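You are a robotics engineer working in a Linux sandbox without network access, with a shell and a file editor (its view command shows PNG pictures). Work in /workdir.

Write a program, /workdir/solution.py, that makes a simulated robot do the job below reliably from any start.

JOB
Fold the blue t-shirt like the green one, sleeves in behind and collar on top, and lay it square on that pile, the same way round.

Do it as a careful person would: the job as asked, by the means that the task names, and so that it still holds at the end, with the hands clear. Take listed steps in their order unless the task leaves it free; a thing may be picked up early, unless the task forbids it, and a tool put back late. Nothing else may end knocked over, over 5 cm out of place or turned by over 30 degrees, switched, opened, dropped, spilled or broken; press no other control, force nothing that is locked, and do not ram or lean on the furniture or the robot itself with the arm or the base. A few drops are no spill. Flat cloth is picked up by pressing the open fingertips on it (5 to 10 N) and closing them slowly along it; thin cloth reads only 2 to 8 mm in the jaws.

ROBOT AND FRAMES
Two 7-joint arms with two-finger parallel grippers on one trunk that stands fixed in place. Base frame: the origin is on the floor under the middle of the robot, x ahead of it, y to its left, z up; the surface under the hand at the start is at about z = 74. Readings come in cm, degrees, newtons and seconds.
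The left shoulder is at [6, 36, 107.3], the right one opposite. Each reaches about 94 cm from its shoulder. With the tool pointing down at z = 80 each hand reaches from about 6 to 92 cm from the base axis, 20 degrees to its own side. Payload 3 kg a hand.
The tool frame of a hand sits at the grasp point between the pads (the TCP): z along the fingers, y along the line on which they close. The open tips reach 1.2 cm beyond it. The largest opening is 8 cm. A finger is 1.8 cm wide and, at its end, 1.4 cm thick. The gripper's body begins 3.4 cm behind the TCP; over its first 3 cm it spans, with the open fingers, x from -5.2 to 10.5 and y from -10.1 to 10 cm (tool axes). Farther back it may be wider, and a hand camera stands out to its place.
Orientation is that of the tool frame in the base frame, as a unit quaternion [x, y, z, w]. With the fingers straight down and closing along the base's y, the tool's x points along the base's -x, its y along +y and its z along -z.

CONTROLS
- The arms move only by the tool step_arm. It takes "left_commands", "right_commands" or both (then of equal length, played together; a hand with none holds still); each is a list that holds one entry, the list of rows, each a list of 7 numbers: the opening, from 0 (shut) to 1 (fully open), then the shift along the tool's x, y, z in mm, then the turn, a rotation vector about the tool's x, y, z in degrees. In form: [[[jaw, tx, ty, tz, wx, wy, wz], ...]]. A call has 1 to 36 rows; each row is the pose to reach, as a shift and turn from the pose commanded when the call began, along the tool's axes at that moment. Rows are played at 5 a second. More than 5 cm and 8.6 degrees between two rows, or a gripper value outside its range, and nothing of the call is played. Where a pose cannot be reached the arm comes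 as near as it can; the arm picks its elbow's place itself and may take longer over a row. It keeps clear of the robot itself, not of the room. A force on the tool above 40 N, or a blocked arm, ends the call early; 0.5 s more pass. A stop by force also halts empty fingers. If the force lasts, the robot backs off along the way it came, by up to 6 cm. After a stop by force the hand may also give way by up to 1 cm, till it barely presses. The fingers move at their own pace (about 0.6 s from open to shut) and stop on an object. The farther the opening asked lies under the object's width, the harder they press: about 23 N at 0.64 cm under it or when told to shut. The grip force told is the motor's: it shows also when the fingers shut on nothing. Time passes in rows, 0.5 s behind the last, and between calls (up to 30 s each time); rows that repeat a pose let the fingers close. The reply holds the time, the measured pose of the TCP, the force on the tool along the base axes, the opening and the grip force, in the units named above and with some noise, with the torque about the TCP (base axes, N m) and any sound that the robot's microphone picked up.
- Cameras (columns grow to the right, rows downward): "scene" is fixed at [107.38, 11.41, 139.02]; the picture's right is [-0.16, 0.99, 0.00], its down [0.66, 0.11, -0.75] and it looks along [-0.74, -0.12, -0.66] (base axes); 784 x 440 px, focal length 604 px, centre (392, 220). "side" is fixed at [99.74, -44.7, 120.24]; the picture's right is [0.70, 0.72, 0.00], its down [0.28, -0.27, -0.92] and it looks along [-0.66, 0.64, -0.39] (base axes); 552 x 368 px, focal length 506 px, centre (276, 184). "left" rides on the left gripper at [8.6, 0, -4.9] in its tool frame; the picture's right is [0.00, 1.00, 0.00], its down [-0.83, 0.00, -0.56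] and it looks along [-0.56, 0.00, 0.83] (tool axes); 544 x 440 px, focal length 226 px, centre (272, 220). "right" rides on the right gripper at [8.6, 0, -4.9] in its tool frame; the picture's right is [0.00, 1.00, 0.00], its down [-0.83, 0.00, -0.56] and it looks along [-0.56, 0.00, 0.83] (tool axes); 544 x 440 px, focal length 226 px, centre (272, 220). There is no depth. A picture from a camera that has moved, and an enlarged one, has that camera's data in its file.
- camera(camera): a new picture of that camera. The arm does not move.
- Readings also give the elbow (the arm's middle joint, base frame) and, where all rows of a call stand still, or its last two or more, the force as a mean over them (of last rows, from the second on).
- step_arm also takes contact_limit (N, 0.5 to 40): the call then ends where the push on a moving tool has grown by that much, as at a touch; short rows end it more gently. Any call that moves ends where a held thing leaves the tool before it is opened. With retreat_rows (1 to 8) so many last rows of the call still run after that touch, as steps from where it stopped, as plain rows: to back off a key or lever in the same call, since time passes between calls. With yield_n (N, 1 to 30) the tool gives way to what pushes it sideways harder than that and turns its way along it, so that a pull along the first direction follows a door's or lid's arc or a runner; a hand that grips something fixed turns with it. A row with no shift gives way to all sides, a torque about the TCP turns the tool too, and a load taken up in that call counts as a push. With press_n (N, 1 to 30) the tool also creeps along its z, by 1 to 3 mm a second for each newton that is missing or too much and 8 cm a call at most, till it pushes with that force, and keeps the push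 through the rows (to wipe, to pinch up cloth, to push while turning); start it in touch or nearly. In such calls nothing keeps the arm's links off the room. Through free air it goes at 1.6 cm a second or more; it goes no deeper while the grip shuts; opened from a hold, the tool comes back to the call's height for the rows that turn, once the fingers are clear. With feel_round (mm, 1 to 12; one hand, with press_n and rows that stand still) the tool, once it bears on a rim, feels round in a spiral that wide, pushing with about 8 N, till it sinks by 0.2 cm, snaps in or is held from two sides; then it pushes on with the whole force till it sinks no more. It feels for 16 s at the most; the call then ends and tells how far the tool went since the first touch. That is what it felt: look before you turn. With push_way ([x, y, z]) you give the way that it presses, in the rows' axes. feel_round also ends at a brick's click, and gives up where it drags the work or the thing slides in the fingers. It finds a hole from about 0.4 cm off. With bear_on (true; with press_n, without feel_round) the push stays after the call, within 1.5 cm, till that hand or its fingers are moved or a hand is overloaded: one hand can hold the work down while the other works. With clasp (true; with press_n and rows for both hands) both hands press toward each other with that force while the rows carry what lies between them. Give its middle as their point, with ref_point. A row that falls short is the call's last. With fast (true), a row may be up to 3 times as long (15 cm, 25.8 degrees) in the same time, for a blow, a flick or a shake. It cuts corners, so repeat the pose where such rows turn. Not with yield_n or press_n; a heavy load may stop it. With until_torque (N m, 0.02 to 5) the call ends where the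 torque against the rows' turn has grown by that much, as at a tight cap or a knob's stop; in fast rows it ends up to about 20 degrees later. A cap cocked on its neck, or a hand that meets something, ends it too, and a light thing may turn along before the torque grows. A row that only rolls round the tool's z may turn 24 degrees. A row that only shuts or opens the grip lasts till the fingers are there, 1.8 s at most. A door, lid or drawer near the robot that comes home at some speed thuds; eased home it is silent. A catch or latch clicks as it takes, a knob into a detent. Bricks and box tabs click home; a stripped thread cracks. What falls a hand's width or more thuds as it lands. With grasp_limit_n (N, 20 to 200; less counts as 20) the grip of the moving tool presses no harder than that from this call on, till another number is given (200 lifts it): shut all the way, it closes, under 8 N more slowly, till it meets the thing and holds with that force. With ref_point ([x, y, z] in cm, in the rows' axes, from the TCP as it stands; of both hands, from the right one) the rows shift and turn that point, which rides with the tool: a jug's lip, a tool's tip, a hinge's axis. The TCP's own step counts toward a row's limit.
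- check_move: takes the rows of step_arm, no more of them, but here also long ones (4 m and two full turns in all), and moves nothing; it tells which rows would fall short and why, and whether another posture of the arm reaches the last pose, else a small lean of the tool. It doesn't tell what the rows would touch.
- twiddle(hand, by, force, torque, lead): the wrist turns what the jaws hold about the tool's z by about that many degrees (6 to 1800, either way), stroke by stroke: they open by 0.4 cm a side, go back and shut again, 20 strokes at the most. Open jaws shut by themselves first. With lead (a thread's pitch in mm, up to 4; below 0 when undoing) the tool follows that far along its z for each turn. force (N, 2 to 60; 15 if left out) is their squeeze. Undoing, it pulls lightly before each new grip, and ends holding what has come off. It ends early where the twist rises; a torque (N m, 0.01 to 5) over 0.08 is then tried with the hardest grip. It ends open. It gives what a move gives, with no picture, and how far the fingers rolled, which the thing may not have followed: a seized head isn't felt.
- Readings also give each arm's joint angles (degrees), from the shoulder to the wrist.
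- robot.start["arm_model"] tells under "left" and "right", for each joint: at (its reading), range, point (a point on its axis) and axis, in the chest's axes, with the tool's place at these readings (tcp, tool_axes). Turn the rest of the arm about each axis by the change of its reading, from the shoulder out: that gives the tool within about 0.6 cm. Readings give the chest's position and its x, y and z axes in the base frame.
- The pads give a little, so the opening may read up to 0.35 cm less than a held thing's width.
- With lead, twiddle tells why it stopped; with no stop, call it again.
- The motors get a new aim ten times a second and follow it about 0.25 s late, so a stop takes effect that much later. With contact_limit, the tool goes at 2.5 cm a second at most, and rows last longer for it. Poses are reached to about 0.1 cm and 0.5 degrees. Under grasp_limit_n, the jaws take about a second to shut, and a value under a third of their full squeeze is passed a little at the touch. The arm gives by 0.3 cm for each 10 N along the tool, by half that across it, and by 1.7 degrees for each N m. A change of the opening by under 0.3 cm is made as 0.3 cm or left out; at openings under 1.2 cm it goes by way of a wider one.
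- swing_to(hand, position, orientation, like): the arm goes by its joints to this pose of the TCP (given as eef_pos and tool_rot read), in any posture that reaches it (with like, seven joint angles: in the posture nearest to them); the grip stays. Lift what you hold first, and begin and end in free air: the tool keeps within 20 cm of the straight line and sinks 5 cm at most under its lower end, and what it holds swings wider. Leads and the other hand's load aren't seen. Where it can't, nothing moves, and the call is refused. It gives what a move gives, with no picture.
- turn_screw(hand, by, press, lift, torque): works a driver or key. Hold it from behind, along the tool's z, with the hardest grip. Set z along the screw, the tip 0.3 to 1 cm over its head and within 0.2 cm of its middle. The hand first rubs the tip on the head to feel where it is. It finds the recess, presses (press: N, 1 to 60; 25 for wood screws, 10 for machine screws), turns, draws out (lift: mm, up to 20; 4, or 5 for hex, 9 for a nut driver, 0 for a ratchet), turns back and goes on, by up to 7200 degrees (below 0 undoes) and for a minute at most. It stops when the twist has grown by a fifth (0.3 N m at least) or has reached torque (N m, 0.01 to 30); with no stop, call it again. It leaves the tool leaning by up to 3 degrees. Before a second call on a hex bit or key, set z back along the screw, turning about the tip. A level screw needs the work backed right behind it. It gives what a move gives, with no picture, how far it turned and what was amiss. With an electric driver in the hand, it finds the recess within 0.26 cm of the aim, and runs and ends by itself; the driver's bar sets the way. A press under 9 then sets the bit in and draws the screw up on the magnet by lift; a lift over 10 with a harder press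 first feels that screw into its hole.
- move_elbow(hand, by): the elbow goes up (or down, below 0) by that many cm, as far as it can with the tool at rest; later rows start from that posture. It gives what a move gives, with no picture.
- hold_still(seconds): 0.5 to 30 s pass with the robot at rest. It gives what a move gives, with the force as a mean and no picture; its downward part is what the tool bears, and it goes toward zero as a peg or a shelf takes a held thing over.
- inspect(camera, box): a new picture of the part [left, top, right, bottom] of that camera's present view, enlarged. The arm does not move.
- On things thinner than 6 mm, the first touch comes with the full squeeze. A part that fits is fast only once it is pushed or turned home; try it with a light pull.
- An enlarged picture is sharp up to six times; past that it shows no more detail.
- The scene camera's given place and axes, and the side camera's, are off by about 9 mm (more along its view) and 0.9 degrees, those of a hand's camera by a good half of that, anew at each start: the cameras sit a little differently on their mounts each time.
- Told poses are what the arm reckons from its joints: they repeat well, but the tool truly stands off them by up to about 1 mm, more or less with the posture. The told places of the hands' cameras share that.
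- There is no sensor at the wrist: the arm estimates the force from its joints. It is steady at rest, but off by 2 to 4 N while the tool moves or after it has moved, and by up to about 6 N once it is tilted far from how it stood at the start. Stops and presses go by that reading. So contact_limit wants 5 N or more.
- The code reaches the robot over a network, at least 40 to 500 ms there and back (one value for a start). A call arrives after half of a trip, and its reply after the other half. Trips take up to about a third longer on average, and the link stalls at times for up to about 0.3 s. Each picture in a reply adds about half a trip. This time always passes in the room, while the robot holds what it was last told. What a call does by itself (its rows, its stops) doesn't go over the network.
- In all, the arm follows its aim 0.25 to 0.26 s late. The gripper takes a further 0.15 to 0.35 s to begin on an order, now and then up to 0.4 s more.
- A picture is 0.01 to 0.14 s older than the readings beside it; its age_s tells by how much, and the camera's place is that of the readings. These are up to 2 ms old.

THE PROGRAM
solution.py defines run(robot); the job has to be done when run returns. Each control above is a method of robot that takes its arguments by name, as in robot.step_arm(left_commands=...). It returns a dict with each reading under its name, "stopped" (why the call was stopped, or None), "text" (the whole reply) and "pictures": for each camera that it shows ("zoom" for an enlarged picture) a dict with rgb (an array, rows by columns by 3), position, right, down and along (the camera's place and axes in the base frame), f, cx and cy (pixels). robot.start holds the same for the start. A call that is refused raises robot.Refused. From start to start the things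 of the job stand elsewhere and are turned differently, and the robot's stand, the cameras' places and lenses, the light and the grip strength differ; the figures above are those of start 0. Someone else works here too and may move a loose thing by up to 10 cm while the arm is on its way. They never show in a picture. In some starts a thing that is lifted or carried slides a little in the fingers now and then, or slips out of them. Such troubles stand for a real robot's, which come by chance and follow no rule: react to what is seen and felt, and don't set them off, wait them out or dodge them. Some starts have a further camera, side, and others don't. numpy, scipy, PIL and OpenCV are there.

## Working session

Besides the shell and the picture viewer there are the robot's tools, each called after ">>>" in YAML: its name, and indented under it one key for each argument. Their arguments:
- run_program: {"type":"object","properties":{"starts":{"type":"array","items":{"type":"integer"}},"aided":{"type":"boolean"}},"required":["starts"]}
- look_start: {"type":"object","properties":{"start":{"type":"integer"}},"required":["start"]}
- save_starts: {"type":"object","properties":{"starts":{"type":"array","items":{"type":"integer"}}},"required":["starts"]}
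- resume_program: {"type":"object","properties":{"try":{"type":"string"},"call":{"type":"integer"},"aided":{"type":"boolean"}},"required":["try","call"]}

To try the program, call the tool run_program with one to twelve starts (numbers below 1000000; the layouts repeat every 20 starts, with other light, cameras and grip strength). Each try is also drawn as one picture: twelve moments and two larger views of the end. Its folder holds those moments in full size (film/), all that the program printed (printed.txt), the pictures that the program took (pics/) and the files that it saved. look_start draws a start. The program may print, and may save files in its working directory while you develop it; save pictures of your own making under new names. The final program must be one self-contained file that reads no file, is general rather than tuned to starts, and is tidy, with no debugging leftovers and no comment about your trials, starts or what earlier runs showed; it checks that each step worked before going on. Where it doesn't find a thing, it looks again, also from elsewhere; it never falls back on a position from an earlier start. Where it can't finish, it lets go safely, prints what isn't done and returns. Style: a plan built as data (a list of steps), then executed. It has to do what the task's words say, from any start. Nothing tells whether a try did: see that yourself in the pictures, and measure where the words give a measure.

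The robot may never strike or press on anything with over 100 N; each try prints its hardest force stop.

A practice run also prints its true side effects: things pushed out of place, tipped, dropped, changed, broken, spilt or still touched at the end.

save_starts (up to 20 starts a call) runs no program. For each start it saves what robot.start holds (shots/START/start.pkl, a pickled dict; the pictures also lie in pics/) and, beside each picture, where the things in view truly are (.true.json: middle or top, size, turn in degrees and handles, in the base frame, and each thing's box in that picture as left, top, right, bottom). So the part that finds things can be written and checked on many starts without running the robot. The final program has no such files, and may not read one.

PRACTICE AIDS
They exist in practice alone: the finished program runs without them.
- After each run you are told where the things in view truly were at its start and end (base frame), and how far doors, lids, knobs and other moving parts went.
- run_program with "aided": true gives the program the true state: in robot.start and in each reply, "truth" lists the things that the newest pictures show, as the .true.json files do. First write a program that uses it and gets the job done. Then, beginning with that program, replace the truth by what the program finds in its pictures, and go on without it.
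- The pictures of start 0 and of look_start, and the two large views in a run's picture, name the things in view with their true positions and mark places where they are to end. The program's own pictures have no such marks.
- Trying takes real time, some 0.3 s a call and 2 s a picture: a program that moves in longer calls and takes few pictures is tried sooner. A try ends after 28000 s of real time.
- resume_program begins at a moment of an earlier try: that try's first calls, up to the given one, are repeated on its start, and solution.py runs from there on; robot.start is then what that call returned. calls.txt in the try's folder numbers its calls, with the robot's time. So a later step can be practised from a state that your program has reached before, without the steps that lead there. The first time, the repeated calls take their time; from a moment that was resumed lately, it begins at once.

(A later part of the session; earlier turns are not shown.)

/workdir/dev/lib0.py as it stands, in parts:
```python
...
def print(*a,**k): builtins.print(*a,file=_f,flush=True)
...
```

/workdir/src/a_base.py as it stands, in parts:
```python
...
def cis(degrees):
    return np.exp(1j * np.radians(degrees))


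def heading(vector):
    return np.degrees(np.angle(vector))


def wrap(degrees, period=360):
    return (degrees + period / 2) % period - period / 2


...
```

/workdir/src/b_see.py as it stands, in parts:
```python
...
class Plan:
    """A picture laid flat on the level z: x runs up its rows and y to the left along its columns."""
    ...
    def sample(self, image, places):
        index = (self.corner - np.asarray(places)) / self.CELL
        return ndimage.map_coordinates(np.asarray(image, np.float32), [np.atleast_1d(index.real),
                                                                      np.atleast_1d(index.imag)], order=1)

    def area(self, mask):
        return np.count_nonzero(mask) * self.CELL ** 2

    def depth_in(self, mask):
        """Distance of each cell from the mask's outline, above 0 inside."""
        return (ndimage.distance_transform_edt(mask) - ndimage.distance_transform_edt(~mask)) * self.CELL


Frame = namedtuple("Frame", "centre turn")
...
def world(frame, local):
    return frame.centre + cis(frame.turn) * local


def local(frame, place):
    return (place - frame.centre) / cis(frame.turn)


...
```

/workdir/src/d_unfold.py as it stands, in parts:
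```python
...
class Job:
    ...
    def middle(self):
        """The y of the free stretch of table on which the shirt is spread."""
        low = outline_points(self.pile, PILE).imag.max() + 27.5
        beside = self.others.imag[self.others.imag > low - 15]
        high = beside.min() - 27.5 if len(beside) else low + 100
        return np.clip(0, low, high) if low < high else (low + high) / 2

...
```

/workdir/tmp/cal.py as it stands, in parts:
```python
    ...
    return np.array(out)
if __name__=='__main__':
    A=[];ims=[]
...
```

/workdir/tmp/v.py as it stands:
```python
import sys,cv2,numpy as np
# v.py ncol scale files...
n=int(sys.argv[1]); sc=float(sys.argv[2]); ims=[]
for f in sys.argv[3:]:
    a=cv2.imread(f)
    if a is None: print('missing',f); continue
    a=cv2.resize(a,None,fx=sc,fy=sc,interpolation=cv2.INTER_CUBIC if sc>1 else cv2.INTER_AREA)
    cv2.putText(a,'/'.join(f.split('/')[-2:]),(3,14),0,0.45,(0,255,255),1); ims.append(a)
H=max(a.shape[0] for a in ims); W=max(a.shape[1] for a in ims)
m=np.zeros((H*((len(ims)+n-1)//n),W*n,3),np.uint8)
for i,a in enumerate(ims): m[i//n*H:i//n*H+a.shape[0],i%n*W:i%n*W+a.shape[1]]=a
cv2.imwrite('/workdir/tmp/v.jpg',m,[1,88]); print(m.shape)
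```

```bash
cd /workdir && cat runs/030_start0/log.txt | cut -c1-400; cd runs/030_start0; python3 ../../tmp/v.py 3 1.0 hang_side.png hang_scene.png rev_side.png rev_scene.png laid_side.png laid_scene.png; cp ../../tmp/v.jpg ../../tmp/w.jpg; python3 ../../tmp/v.py 3 3 ../029_start0/plan003.png plan001.png plan002.png
```

```text
[  126] 35 30 every row is in reach
[  176] 189s step_ lay_on_pile<run<<module> l:[59.3,-31.6,113.2]F[-1,-2,-2]w0.65q[56,46,0,53,-39,52,76] r:[75.8,-31.8,113.2]F[-2,1,0]w0.61q[-19,31,33,70,-16,83,-168] 
[  179] TRUTH hang_side blue t-shirt [66.7, -31.9, 102.4] None [[76.4, -34.5, 90.1], [76.3, -32.5, 105.0], [69.8, -35.7, 98.8], [66.8, -31.4, 81.9]] [77.5, -30.6, 105.8] 0.09
[  179] TRUTH hang_side folded green t-shirt [68.2, -24.8, 77.1] -90.0 None None None
[  179] TRUTH hang_side folded grey t-shirt [69.2, -24.5, 75.0] -92.0 None None None
[  179] TRUTH hang_side wooden peg [90.0, -27.5, 74.8] -10.0 None None None
[  183] TRUTH hang_scene blue t-shirt [66.7, -31.6, 102.4] None [[76.3, -33.9, 89.9], [76.3, -32.5, 105.0], [69.8, -35.8, 98.8], [66.7, -29.8, 81.9]] [77.4, -30.6, 105.8] 0.1
[  183] TRUTH hang_scene folded green t-shirt [68.2, -24.8, 77.1] -90.0 None None None
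[  183] TRUTH hang_scene folded grey t-shirt [69.2, -24.5, 75.0] -92.0 None None None
[  183] TRUTH hang_scene wooden peg [90.0, -27.5, 74.8] -10.0 None None None
[  204] 194s step_ lay_on_pile<run<<module> l:[59.3,-14.7,95.3]F[-1,-1,-1]w0.63q[46,32,0,97,-38,35,74] r:[75.8,-14.8,95.2]F[0,-1,1]w0.61q[-7,44,33,78,-25,65,-151] 
[  208] TRUTH rev_side blue t-shirt [66.8, -17.3, 85.8] None [[76.4, -25.2, 79.5], [76.6, -15.8, 87.0], [70.5, -19.1, 80.5], [66.2, -30.3, 78.3]] [77.6, -13.8, 87.8] 0.2
[  208] TRUTH rev_side folded green t-shirt [68.2, -24.8, 77.1] -90.0 None None None
[  208] TRUTH rev_side folded grey t-shirt [69.2, -24.5, 75.0] -92.0 None None None
[  208] TRUTH rev_side wooden peg [90.0, -27.5, 74.8] -10.0 None None None
[  216] TRUTH rev_scene blue t-shirt [66.8, -17.3, 85.8] None [[76.4, -25.2, 79.5], [76.6, -15.8, 87.0], [70.5, -19.0, 80.5], [66.2, -30.3, 78.3]] [77.6, -13.8, 87.8] 0.2
[  216] TRUTH rev_scene folded green t-shirt [68.2, -24.8, 77.1] -90.0 None None None
[  216] TRUTH rev_scene folded grey t-shirt [69.2, -24.5, 75.0] -92.0 None None None
[  216] TRUTH rev_scene wooden peg [90.0, -27.5, 74.8] -10.0 None None None
[  327] 201s step_ lay_on_pile<run<<module> l:[59.3,-32.2,92.2]F[0,-1,-2]w3.23q[56,61,-1,54,-36,43,79] r:[75.8,-32.2,92.1]F[0,1,0]w3.21q[-22,40,32,90,-24,57,-164] 
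[  332] 204s step_ lay_on_pile<run<<module> l:[46.8,-4.7,100.0]F[-2,0,-1]w3.23q[48,4,-1,130,-34,33,73] 
[  338] 206s swing swing<rest<look l:[44.0,42.0,106.0]F[1,-1,0]w3.23q[-8,-28,-1,149,0,59,0] 
[  350] 212s swing swing<look<run r:[59.7,-24.7,112.0]F[-1,0,-1]w3.21q[-5,5,17,104,0,81,12] 
[  353] 214s step_ swing<look<run r:[59.7,-24.7,112.0]F[-1,0,-1]w8.01q[-5,5,17,104,0,81,12] 
[  356] PIC p001 look<run<<module>
[  356] PLAN 1 ((68.75-24.7j), 80.2, (20, 22)) {}
[  358] TRUTH laid blue t-shirt [66.7, -25.9, 79.6] None [[76.5, -25.9, 78.3], [76.5, -26.4, 79.3], [70.8, -20.8, 79.4], [66.3, -30.2, 78.2]] [77.6, -25.9, 79.6] 0.25
[  358] TRUTH laid folded green t-shirt [68.2, -24.8, 77.1] -90.0 None None None
[  358] TRUTH laid folded grey t-shirt [69.2, -24.5, 75.0] -92.0 None None None
[  361] TRUTH laid_side blue t-shirt [66.7, -25.9, 79.6] None [[76.5, -25.9, 78.3], [76.5, -26.4, 79.3], [70.8, -20.8, 79.4], [66.3, -30.2, 78.2]] [77.6, -25.9, 79.6] 0.25
[  361] TRUTH laid_side folded green t-shirt [68.2, -24.8, 77.1] -90.0 None None None
[  361] TRUTH laid_side folded grey t-shirt [69.2, -24.5, 75.0] -92.0 None None None
[  364] TRUTH laid_scene blue t-shirt [66.7, -25.9, 79.6] None [[76.5, -25.9, 78.3], [76.5, -26.4, 79.3], [70.8, -20.8, 79.4], [66.3, -30.2, 78.2]] [77.6, -25.9, 79.6] 0.25
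[  364] TRUTH laid_scene folded green t-shirt [68.2, -24.8, 77.1] -90.0 None None None
[  364] TRUTH laid_scene folded grey t-shirt [69.2, -24.5, 75.0] -92.0 None None None
[  369] 218s swing swing<push_pile<return_pile r:[68.8,-10.4,91.9]F[-3,2,0]w8.01q[10,43,26,80,-42,80,-43] 
[  372] 220s step_ push_pile<return_pile<run r:[68.8,-10.5,75.8]F[-1,2,1]w8.01q[13,58,20,77,-46,69,-38] 
[  471] 224s step_ push_pile<return_pile<run r:[69.2,-26.4,75.8]F[-1,4,-1]w8.01q[0,50,18,92,-48,60,-39] 
[  481] 226s step_ push_pile<return_pile<run r:[69.7,-22.4,92.1]F[-3,2,-1]w8.01q[0,37,24,91,-40,74,-45] 
[  485] 228s swing swing<look<run r:[59.0,-37.0,112.0]F[-1,1,1]w8.01q[-17,1,16,108,-1,81,-1] 
[  488] PIC p002 look<run<<module>
[  488] PLAN 2 (np.complex128(68.04453991015747-37.00828439374936j), 80.2, (20, 22)) {}
[  490] TRUTH final blue t-shirt [66.0, -38.0, 79.6] None [[75.8, -39.4, 78.3], [75.7, -39.8, 79.3], [70.8, -33.5, 79.4], [65.0, -42.2, 78.2]] [76.8, -39.5, 79.6] 0.25
[  490] TRUTH final folded green t-shirt [67.7, -37.1, 77.1] -98.0 None None None
[  490] TRUTH final folded grey t-shirt [68.6, -37.6, 75.0] -100.0 None None None
(880, 2352, 3)
(600, 2700, 3)
```

View /workdir/tmp/w.jpg

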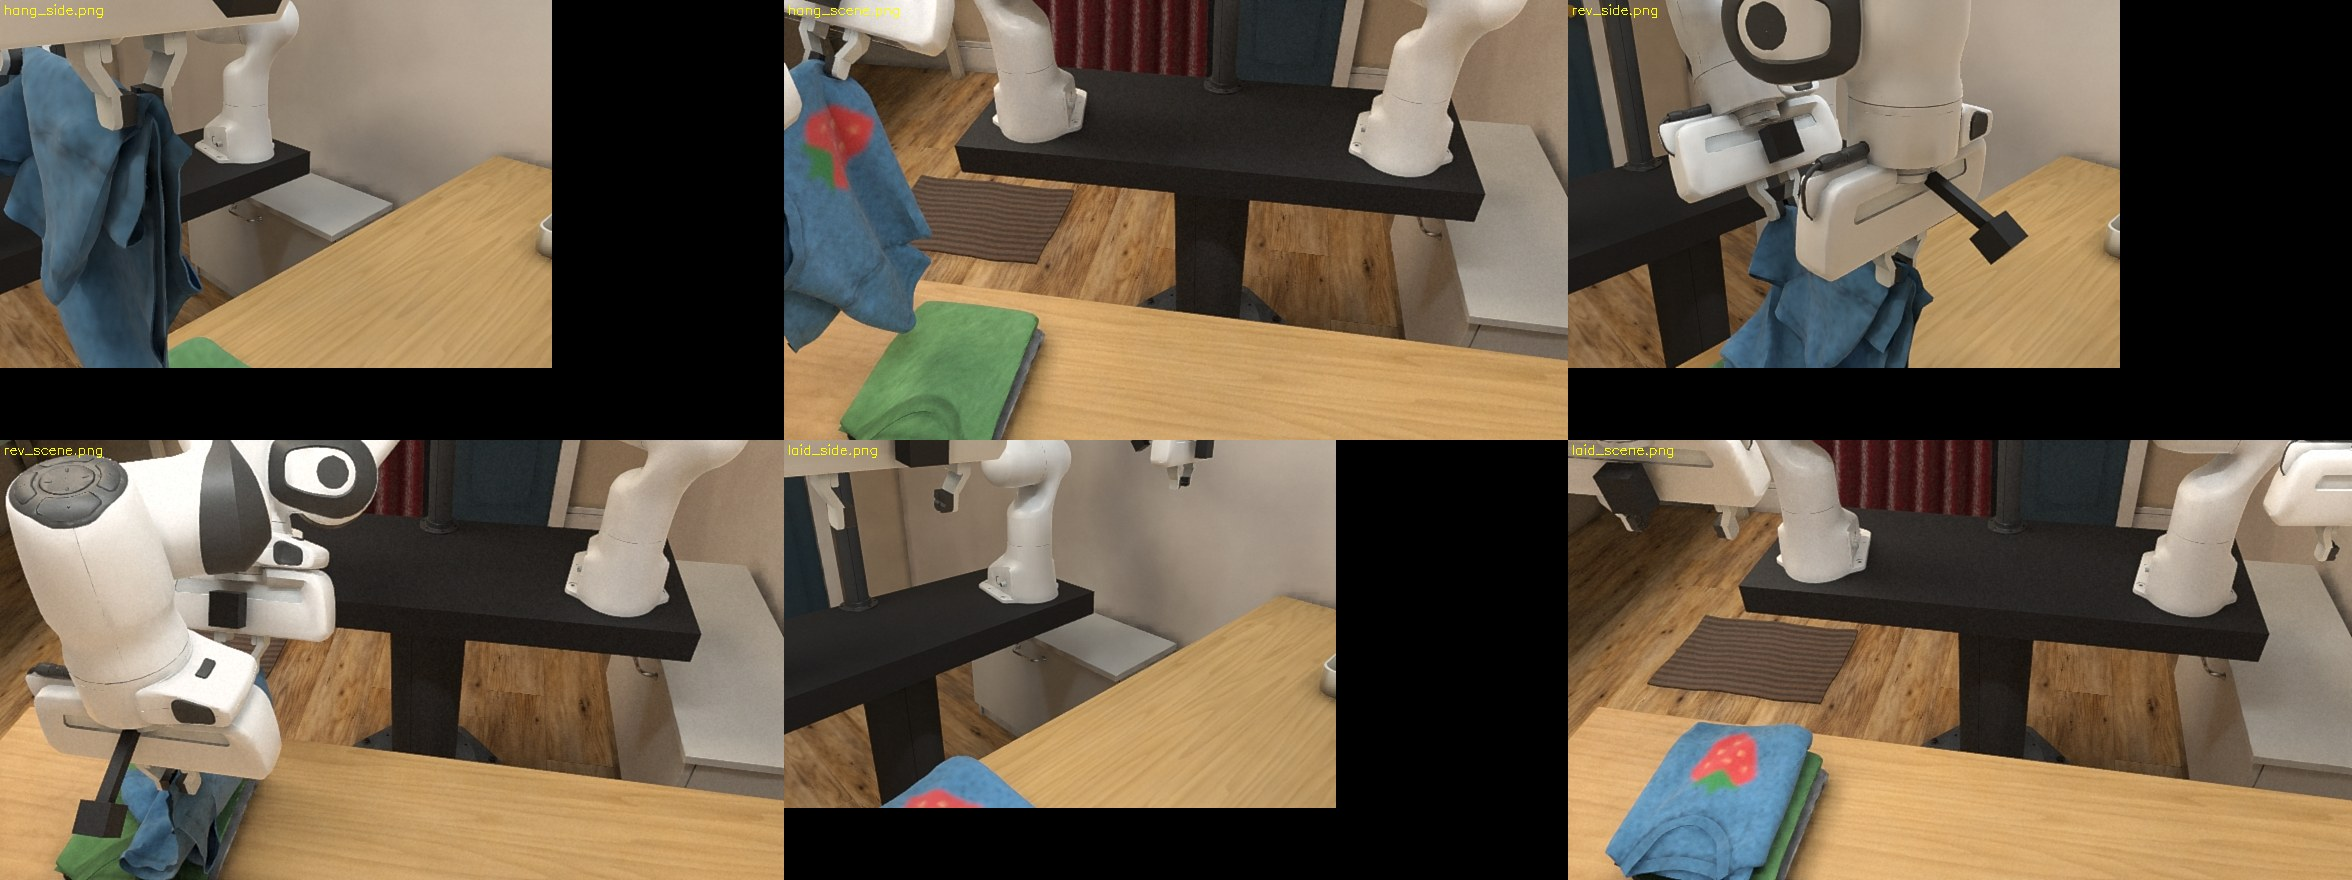

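View /workdir/tmp/v.jpg

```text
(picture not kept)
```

```bash
cd /workdir && python3 tmp/v.py 3 0.8 runs/0{06,08,09,15,16,21}_start0/top.png; grep -h "level_hands\|drag_onto" runs/027_start{3,6}/log.txt | cut -c1-230; ls runs/009_start0
```

```text
(896, 2304, 3)
[  613] 49s step_ level_hands<hang_by_corner<run l:[69.0,12.4,127.6]F[1,2,2]w0.43q[-20,-1,37,105,43,38,-58] r:[69.0,-9.9,128.0]F[0,2,-2]w0.24q[-17,1,37,104,39,36,-54] 
[  862] 75s step_ level_hands<lay_by_diagonal<run l:[60.1,20.9,118.1]F[1,3,1]w0.38q[-44,-24,48,130,75,51,-87] r:[59.9,-18.3,118.0]F[-1,2,-2]w0.24q[-21,-18,32,131,68,39,-82] 
[  879] 77s step_ drag_onto_table<lay_by_diagonal<run l:[51.1,22.0,112.0]F[1,2,3]w0.38q[-47,-50,56,142,57,56,-40] r:[50.9,-19.3,112.0]F[0,1,-2]w0.24q[-32,-39,49,143,44,45,-31] 
[  916] 81s step_ drag_onto_table<lay_by_diagonal<run l:[86.0,21.8,81.0]F[0,2,4]w0.38q[-143,-80,122,54,66,62,-20] r:[86.0,-19.3,81.1]F[0,-1,0]w0.24q[-146,-75,135,52,52,57,-17] 
[  924] 83s step_ drag_onto_table<lay_by_diagonal<run l:[86.0,21.8,95.0]F[0,2,2]w6.45q[-141,-70,116,54,62,73,-19] r:[86.0,-19.4,94.9]F[0,-2,-1]w6.37q[-145,-64,132,53,46,68,-15] 
[  581] 42s step_ level_hands<hang_by_corner<run l:[64.4,13.9,128.0]F[0,-3,0]w0.16q[-44,-16,54,112,59,48,-67] r:[64.6,-8.2,127.8]F[-1,1,0]w0.45q[2,-6,20,111,42,35,-54] 
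[  809] 70s step_ level_hands<lay_by_diagonal<run l:[55.4,23.8,118.0]F[2,-1,0]w0.16q[-36,-32,36,139,75,55,-89] r:[55.4,-18.0,118.0]F[-1,0,1]w0.32q[-39,-34,46,137,79,53,-85] 
[  826] 72s step_ drag_onto_table<lay_by_diagonal<run l:[46.4,24.8,112.1]F[1,-2,0]w0.16q[-40,-57,48,150,55,59,-40] r:[46.4,-19.1,112.0]F[0,1,1]w0.32q[-39,-58,52,147,59,61,-42] 
[  868] 77s step_ drag_onto_table<lay_by_diagonal<run l:[81.3,24.6,80.9]F[1,-1,-1]w0.16q[-133,-72,122,76,68,56,-29] r:[81.4,-19.0,81.1]F[-1,0,-1]w0.32q[-130,-76,118,72,71,60,-28] 
[  884] 81s step_ drag_onto_table<lay_by_diagonal<run l:[81.3,24.6,94.9]F[0,-1,0]w6.37q[-130,-62,114,77,61,67,-27] r:[81.4,-19.0,95.0]F[-2,1,1]w6.40q[-127,-66,111,72,65,70,-26] 
calls.txt
film
film.png
h1.pkl
h1.png
pics
printed.txt
solution.py
top.png
top_w.pkl
top_w.png
top_z.pkl
top_z.png
```

View /workdir/tmp/v.jpg

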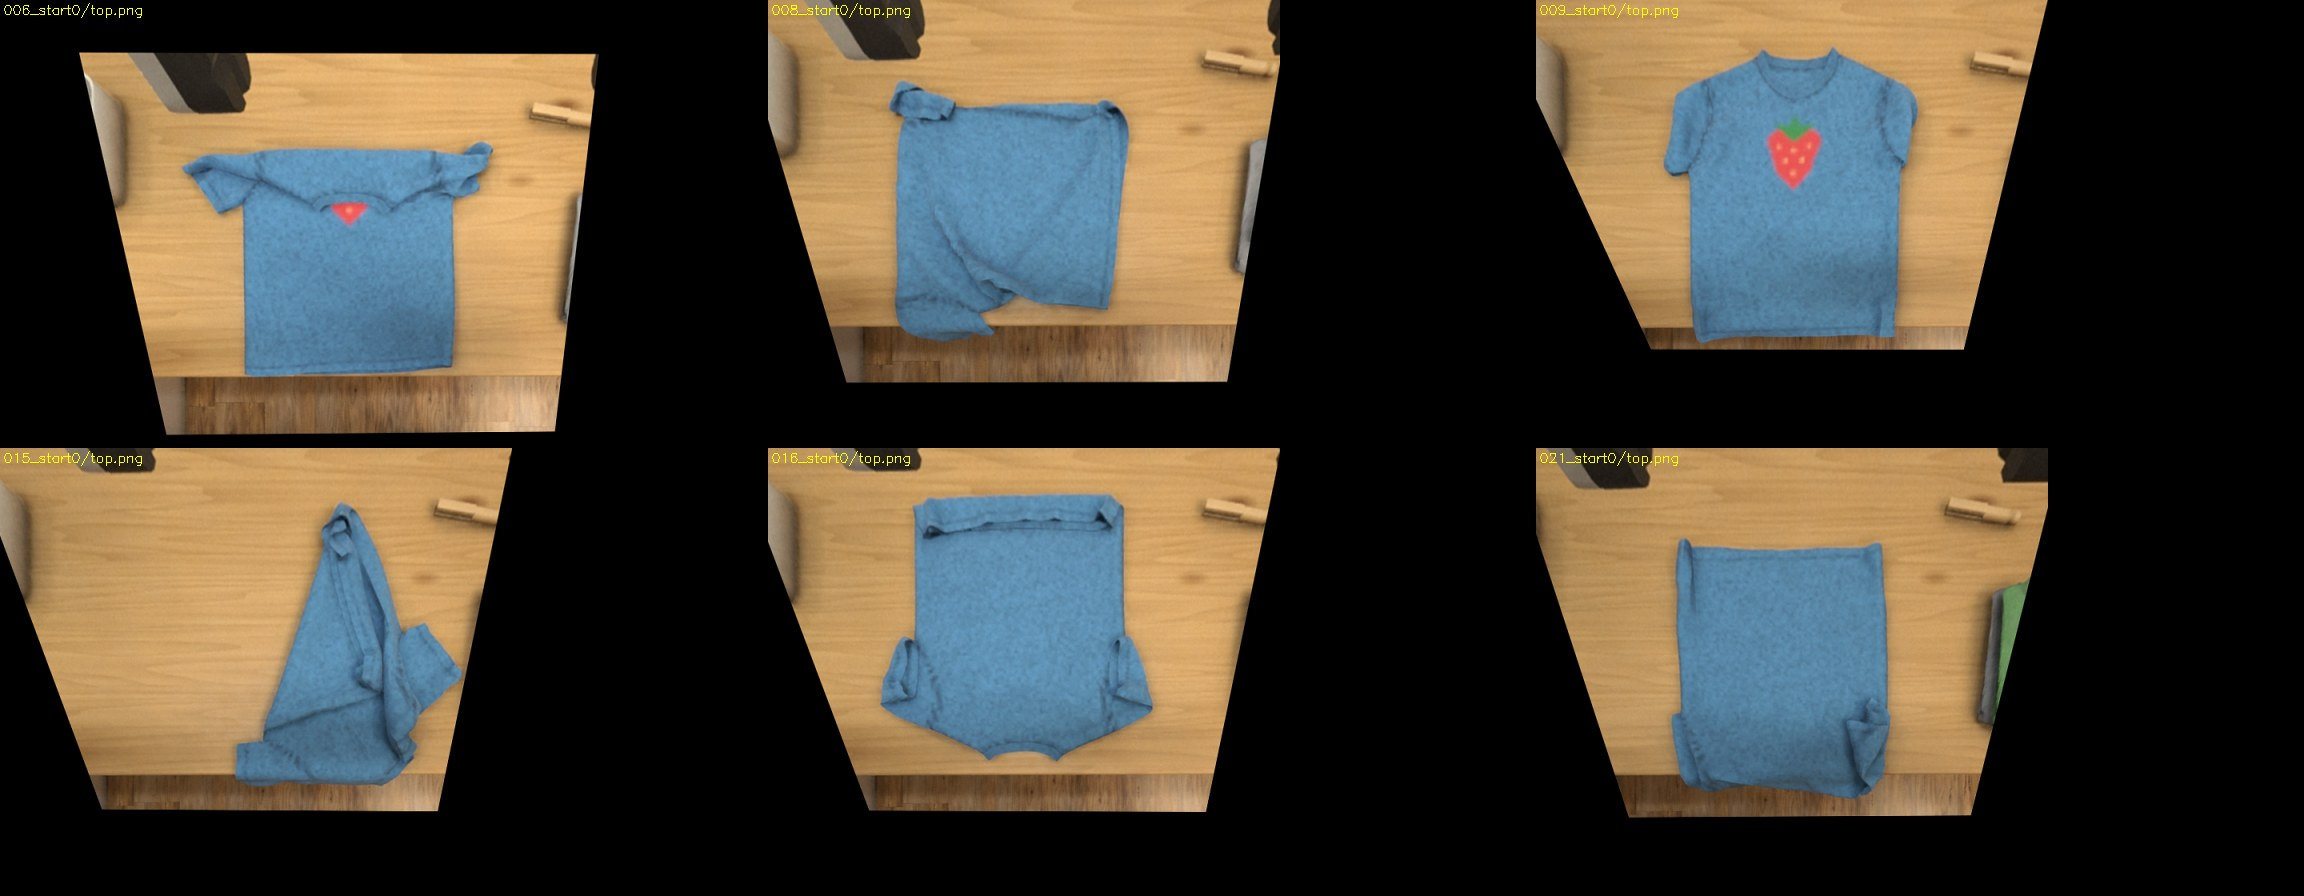

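```bash
cd /workdir && cat > src/c_model.py <<'E'


# ---------------------------------------------------------------- the shirt's shape
# A point of the shirt is its distance from the hem + i times its distance from the middle.

CUT = np.array([16j, 28.5 + 16j, 26 + 19.7j, 34.8 + 25.3j, 40.5 + 16j, 45 + 5.7j, 43.7 + 3j])
CUT = np.r_[CUT, CUT[::-1].conj()]
RIM = np.concatenate([np.linspace(a, b, int(abs(b - a) / 3) + 1, endpoint=False)
                      for a, b in zip(CUT, np.roll(CUT, -1))])
PRINT = 23.3  # where the print begins


def cut_distances():
    inside = np.zeros((600, 600), np.uint8)
    cv2.fillPoly(inside, [np.round(np.c_[CUT.imag * 4 + 300, CUT.real * 4 + 200]).astype(np.int32)], 1)
    return (ndimage.distance_transform_edt(1 - inside) - ndimage.distance_transform_edt(inside)) / 4


CUT_DISTANCES = cut_distances()


def off_shirt(points):
    """How far points lie outside the flat shirt, below 0 inside."""
    return ndimage.map_coordinates(CUT_DISTANCES, [points.real * 4 + 200, points.imag * 4 + 300],
                                   order=1, mode="nearest")


def mirrored(crease, places):
    return world(crease, -np.conj(local(crease, places)))


class Lay(namedtuple("Lay", "frame crease")):
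    """A flat shirt whose part beyond a crease is turned back; the crease's frame points outward."""

    def place(self, points):
        places = world(self.frame, points)
        return np.where(local(self.crease, places).real > 0, mirrored(self.crease, places), places)

    def layers(self, places):
        return local(self.frame, places), local(self.frame, mirrored(self.crease, places))

    def off(self, places):
        return np.maximum(np.minimum(*map(off_shirt, self.layers(places))), local(self.crease, places).real)


def fit_lay(plan, edge):
    """The once-creased shirt that best matches the outline seen, and its mean miss."""
    contour = max(cv2.findContours(plan.shirt.astype(np.uint8), cv2.RETR_EXTERNAL, cv2.CHAIN_APPROX_NONE)[0], key=len)
    hull = cv2.approxPolyDP(cv2.convexHull(contour), 8, True)[:, 0]
    hull, rim = plan.places[hull[:, 1], hull[:, 0]], plan.places[contour[::12, 0, 1], contour[::12, 0, 0]]
    rim, centre = rim[rim.real > edge + 1], plan.places[plan.shirt].mean()
    beyond = np.clip(-plan.depth_in(plan.shirt | (plan.places.real < edge + 1)), 0, None) - 12

    def build(x, y, turn, distance, toward):
        return Lay(Frame(x + 1j * y - 24 * cis(turn), turn), Frame(centre + distance * cis(toward), toward))

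    def misses(values):
        lay = build(*values)
        return np.concatenate([lay.off(rim), plan.sample(beyond, lay.place(RIM)) + 12], -1)

    def cost(miss):
        return np.log1p(miss ** 2).mean(-1)

    steps = np.arange(-15, 16, 3.0)
    x, y, turn = (grid.reshape(-1, 1) for grid in np.meshgrid(steps + centre.real, steps + centre.imag,
                                                              np.arange(-180, 180, 8.0)))
    guesses = []
    for a, b in sorted(zip(hull, np.roll(hull, 1)), key=lambda side: -abs(side[0] - side[1]))[:3]:
        normal = 1j * (b - a) / abs(b - a)
        normal *= np.sign(((a - centre) / normal).real)
        crease = [((a - centre) / normal).real - 0.7, heading(normal)]
        order = np.argsort(cost(misses([x, y, turn, *crease]) / 2))[:24:2]
        guesses += [[x[i, 0], y[i, 0], turn[i, 0], *crease] for i in order]
    fits = [optimize.least_squares(misses, guess, loss="cauchy", x_scale=[1, 1, 3, 1, 3], max_nfev=25)
            for guess in guesses]
    best = min(fits, key=lambda fit: fit.cost)
    lay = build(*best.x)
    if local(lay.crease, world(lay.frame, 24)).real > 0:
        turn = wrap(2 * lay.crease.turn + 180 - lay.frame.turn)
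        lay = Lay(Frame(mirrored(lay.crease, lay.frame.centre), turn), lay.crease)
    return Lay(Frame(lay.frame.centre, wrap(lay.frame.turn)), lay.crease), np.minimum(abs(best.fun), 4).mean()
E
cat > tmp/t2.py <<'E'
import pickle,sys,os,time
src=''.join(open('/workdir/src/'+f).read() for f in sorted(os.listdir('/workdir/src')) if f[0]<'d')
exec(src)
def draw(plan,lay,miss,name,extra=()):
    im=np.ascontiguousarray(plan.rgb[:,:,::-1])
    def px(p): q=(plan.corner-p)/plan.CELL; return (int(q.imag),int(q.real))
    pts=np.concatenate([np.linspace(a,b,30) for a,b in zip(CUT,np.roll(CUT,-1))])
    for m,p in zip(pts,lay.place(pts)):
        fl=local(lay.crease,world(lay.frame,m)).real>0
        cv2.circle(im,px(p),0,(0,0,255) if fl else (0,255,255),-1)
    for p in extra: cv2.circle(im,px(p),4,(0,255,0),1)
    cv2.putText(im,f'{miss:.2f} {lay.frame.turn:.0f}',(5,30),0,0.5,(255,255,255))
    cv2.imwrite(name,im)
if __name__=='__main__':
    out=[]
    import glob
    L=[(sorted(glob.glob(f'/workdir/runs/027_start{s}/p0*.pkl'))[-1],56.3 if s in(3,10) else 51.4) for s in (3,6,9,10)]
    L+=[(f'/workdir/runs/{f}.pkl',51) for f in ('005_start0/laid','009_start0/top_z','022_start0/cuffs_z','016_start0/top_z','021_start0/top_z','008_start0/top_z','015_start0/top_z','029_start0/p003')]
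    for i,(f,e) in enumerate(L):
        plan=Plan(pickle.load(open(f,'rb')),e+18+0j,74.3,(26,36)); t=time.time()
        lay,miss=fit_lay(plan,e); print(f,round(time.time()-t,1),round(miss,2),round(plan.area(plan.shirt)))
        draw(plan,lay,miss,f'/workdir/tmp/f{i:02d}.png')
E
python3 tmp/t2.py && python3 tmp/v.py 4 1.3 tmp/f??.png
```

```text
/workdir/runs/027_start3/p010.pkl 1.4 0.33 916
/workdir/runs/027_start6/p010.pkl 1.7 0.47 936
/workdir/runs/027_start9/p013.pkl 0.9 0.4 917
/workdir/runs/027_start10/p010.pkl 1.3 0.3 1118
/workdir/runs/005_start0/laid.pkl 1.7 0.85 924
/workdir/runs/009_start0/top_z.pkl 1.4 0.4 1437
/workdir/runs/022_start0/cuffs_z.pkl 1.1 0.26 1176
/workdir/runs/016_start0/top_z.pkl 1.1 0.57 1348
/workdir/runs/021_start0/top_z.pkl 1.4 0.43 1220
/workdir/runs/008_start0/top_z.pkl 1.4 0.58 1170
/workdir/runs/015_start0/top_z.pkl 1.0 0.6 794
/workdir/runs/029_start0/p003.pkl 1.4 0.76 770
(1014, 1872, 3)
```

View /workdir/tmp/v.jpg

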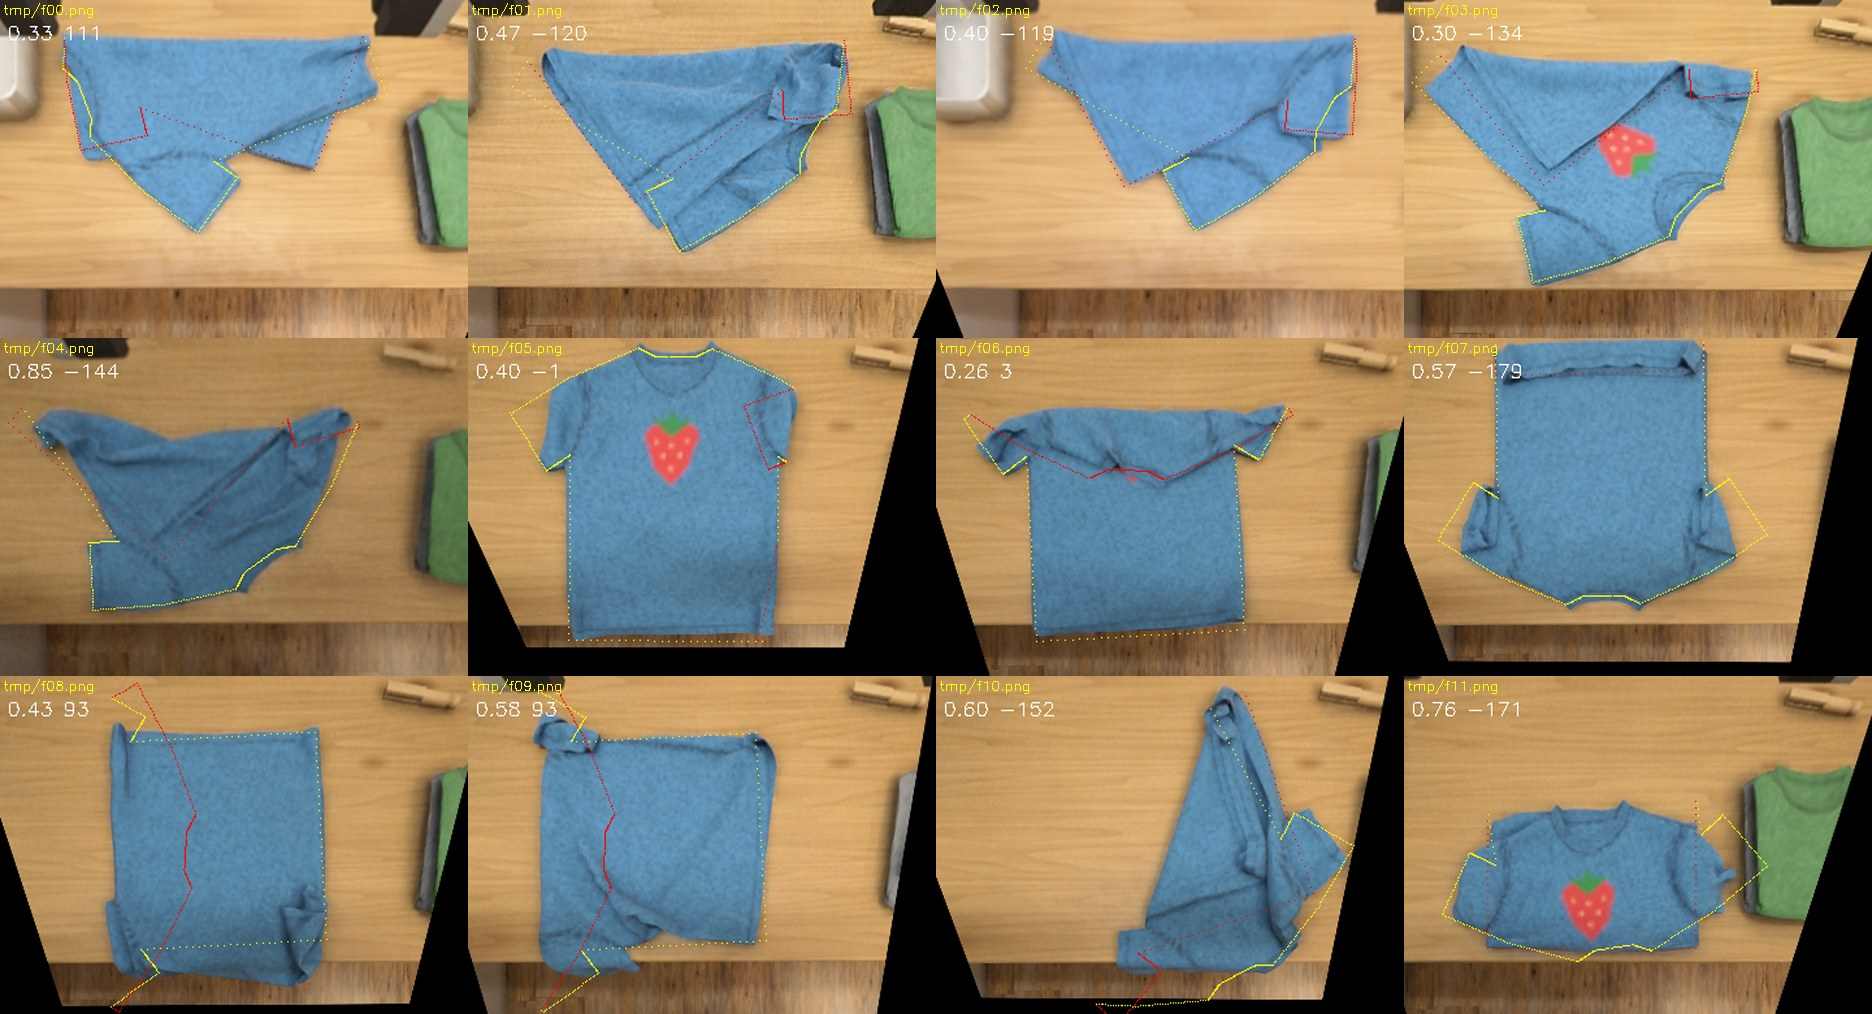

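```bash
cd /workdir && python3 - <<'E'
import json,glob
for s in range(20):
    T={}
    for f in glob.glob(f'shots/{s}/pics/*.true.json'):
        d=json.load(open(f)); d=d if isinstance(d,list) else d.get('things',d)
        for t in d: T[t['name']]=t
    print(s,{k.split()[-2 if 't-shirt' in k else -1]:[round(x) for x in v['centre'][:2]]+[v.get('yaw')] for k,v in T.items() if 'grey' not in k})
E
```

```text
0 {'blue': [68, 3, None], 'green': [67, -37, -96.0]}
1 {'blue': [68, 0, None], 'green': [70, -35, -66.0], 'peg': [90, -28, -10.0], 'tub': [85, 46, -90.0]}
2 {'blue': [71, 5, None], 'green': [70, -35, -87.0], 'peg': [90, -32, -10.0], 'tub': [85, 40, -90.0]}
3 {'blue': [69, 1, None], 'tub': [90, 36, -90.0], 'green': [73, -36, -82.0]}
4 {'blue': [67, 17, None], 'green': [69, -30, -100.0]}
5 {'blue': [68, 17, None], 'green': [66, -17, -92.0]}
6 {'blue': [67, -6, None], 'green': [70, -34, -83.0], 'tub': [85, 40, -90.0]}
7 {'blue': [69, -4, None], 'green': [70, -36, -82.0], 'peg': [90, -32, -10.0]}
8 {'blue': [68, -9, None], 'green': [71, -31, -101.0], 'tub': [85, 36, -90.0]}
9 {'blue': [71, -8, None], 'green': [69, -48, -106.0], 'tub': [85, 30, -90.0]}
10 {'blue': [76, -4, None], 'green': [73, -31, -86.0]}
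11 {'blue': [50, -48, None], 'green': [22, -78, -119.0]}
12 {'blue': [68, 12, None], 'green': [69, -35, -114.0]}
13 {'blue': [66, 6, None], 'green': [70, -36, -102.0]}
14 {'blue': [67, -1, None], 'green': [71, -35, -91.0]}
15 {'blue': [73, 0, None], 'green': [73, -34, -90.0]}
16 {'blue': [67, -19, None], 'green': [70, -44, -80.0]}
17 {'blue': [66, 18, None], 'green': [66, -23, -93.0], 'peg': [90, -18, -10.0]}
18 {'blue': [66, -1, None], 'green': [69, -36, -75.0], 'peg': [90, -38, -10.0]}
19 {'blue': [70, -7, None], 'green': [69, -45, -69.0], 'tub': [85, 36, -90.0], 'peg': [90, -38, -10.0]}
```

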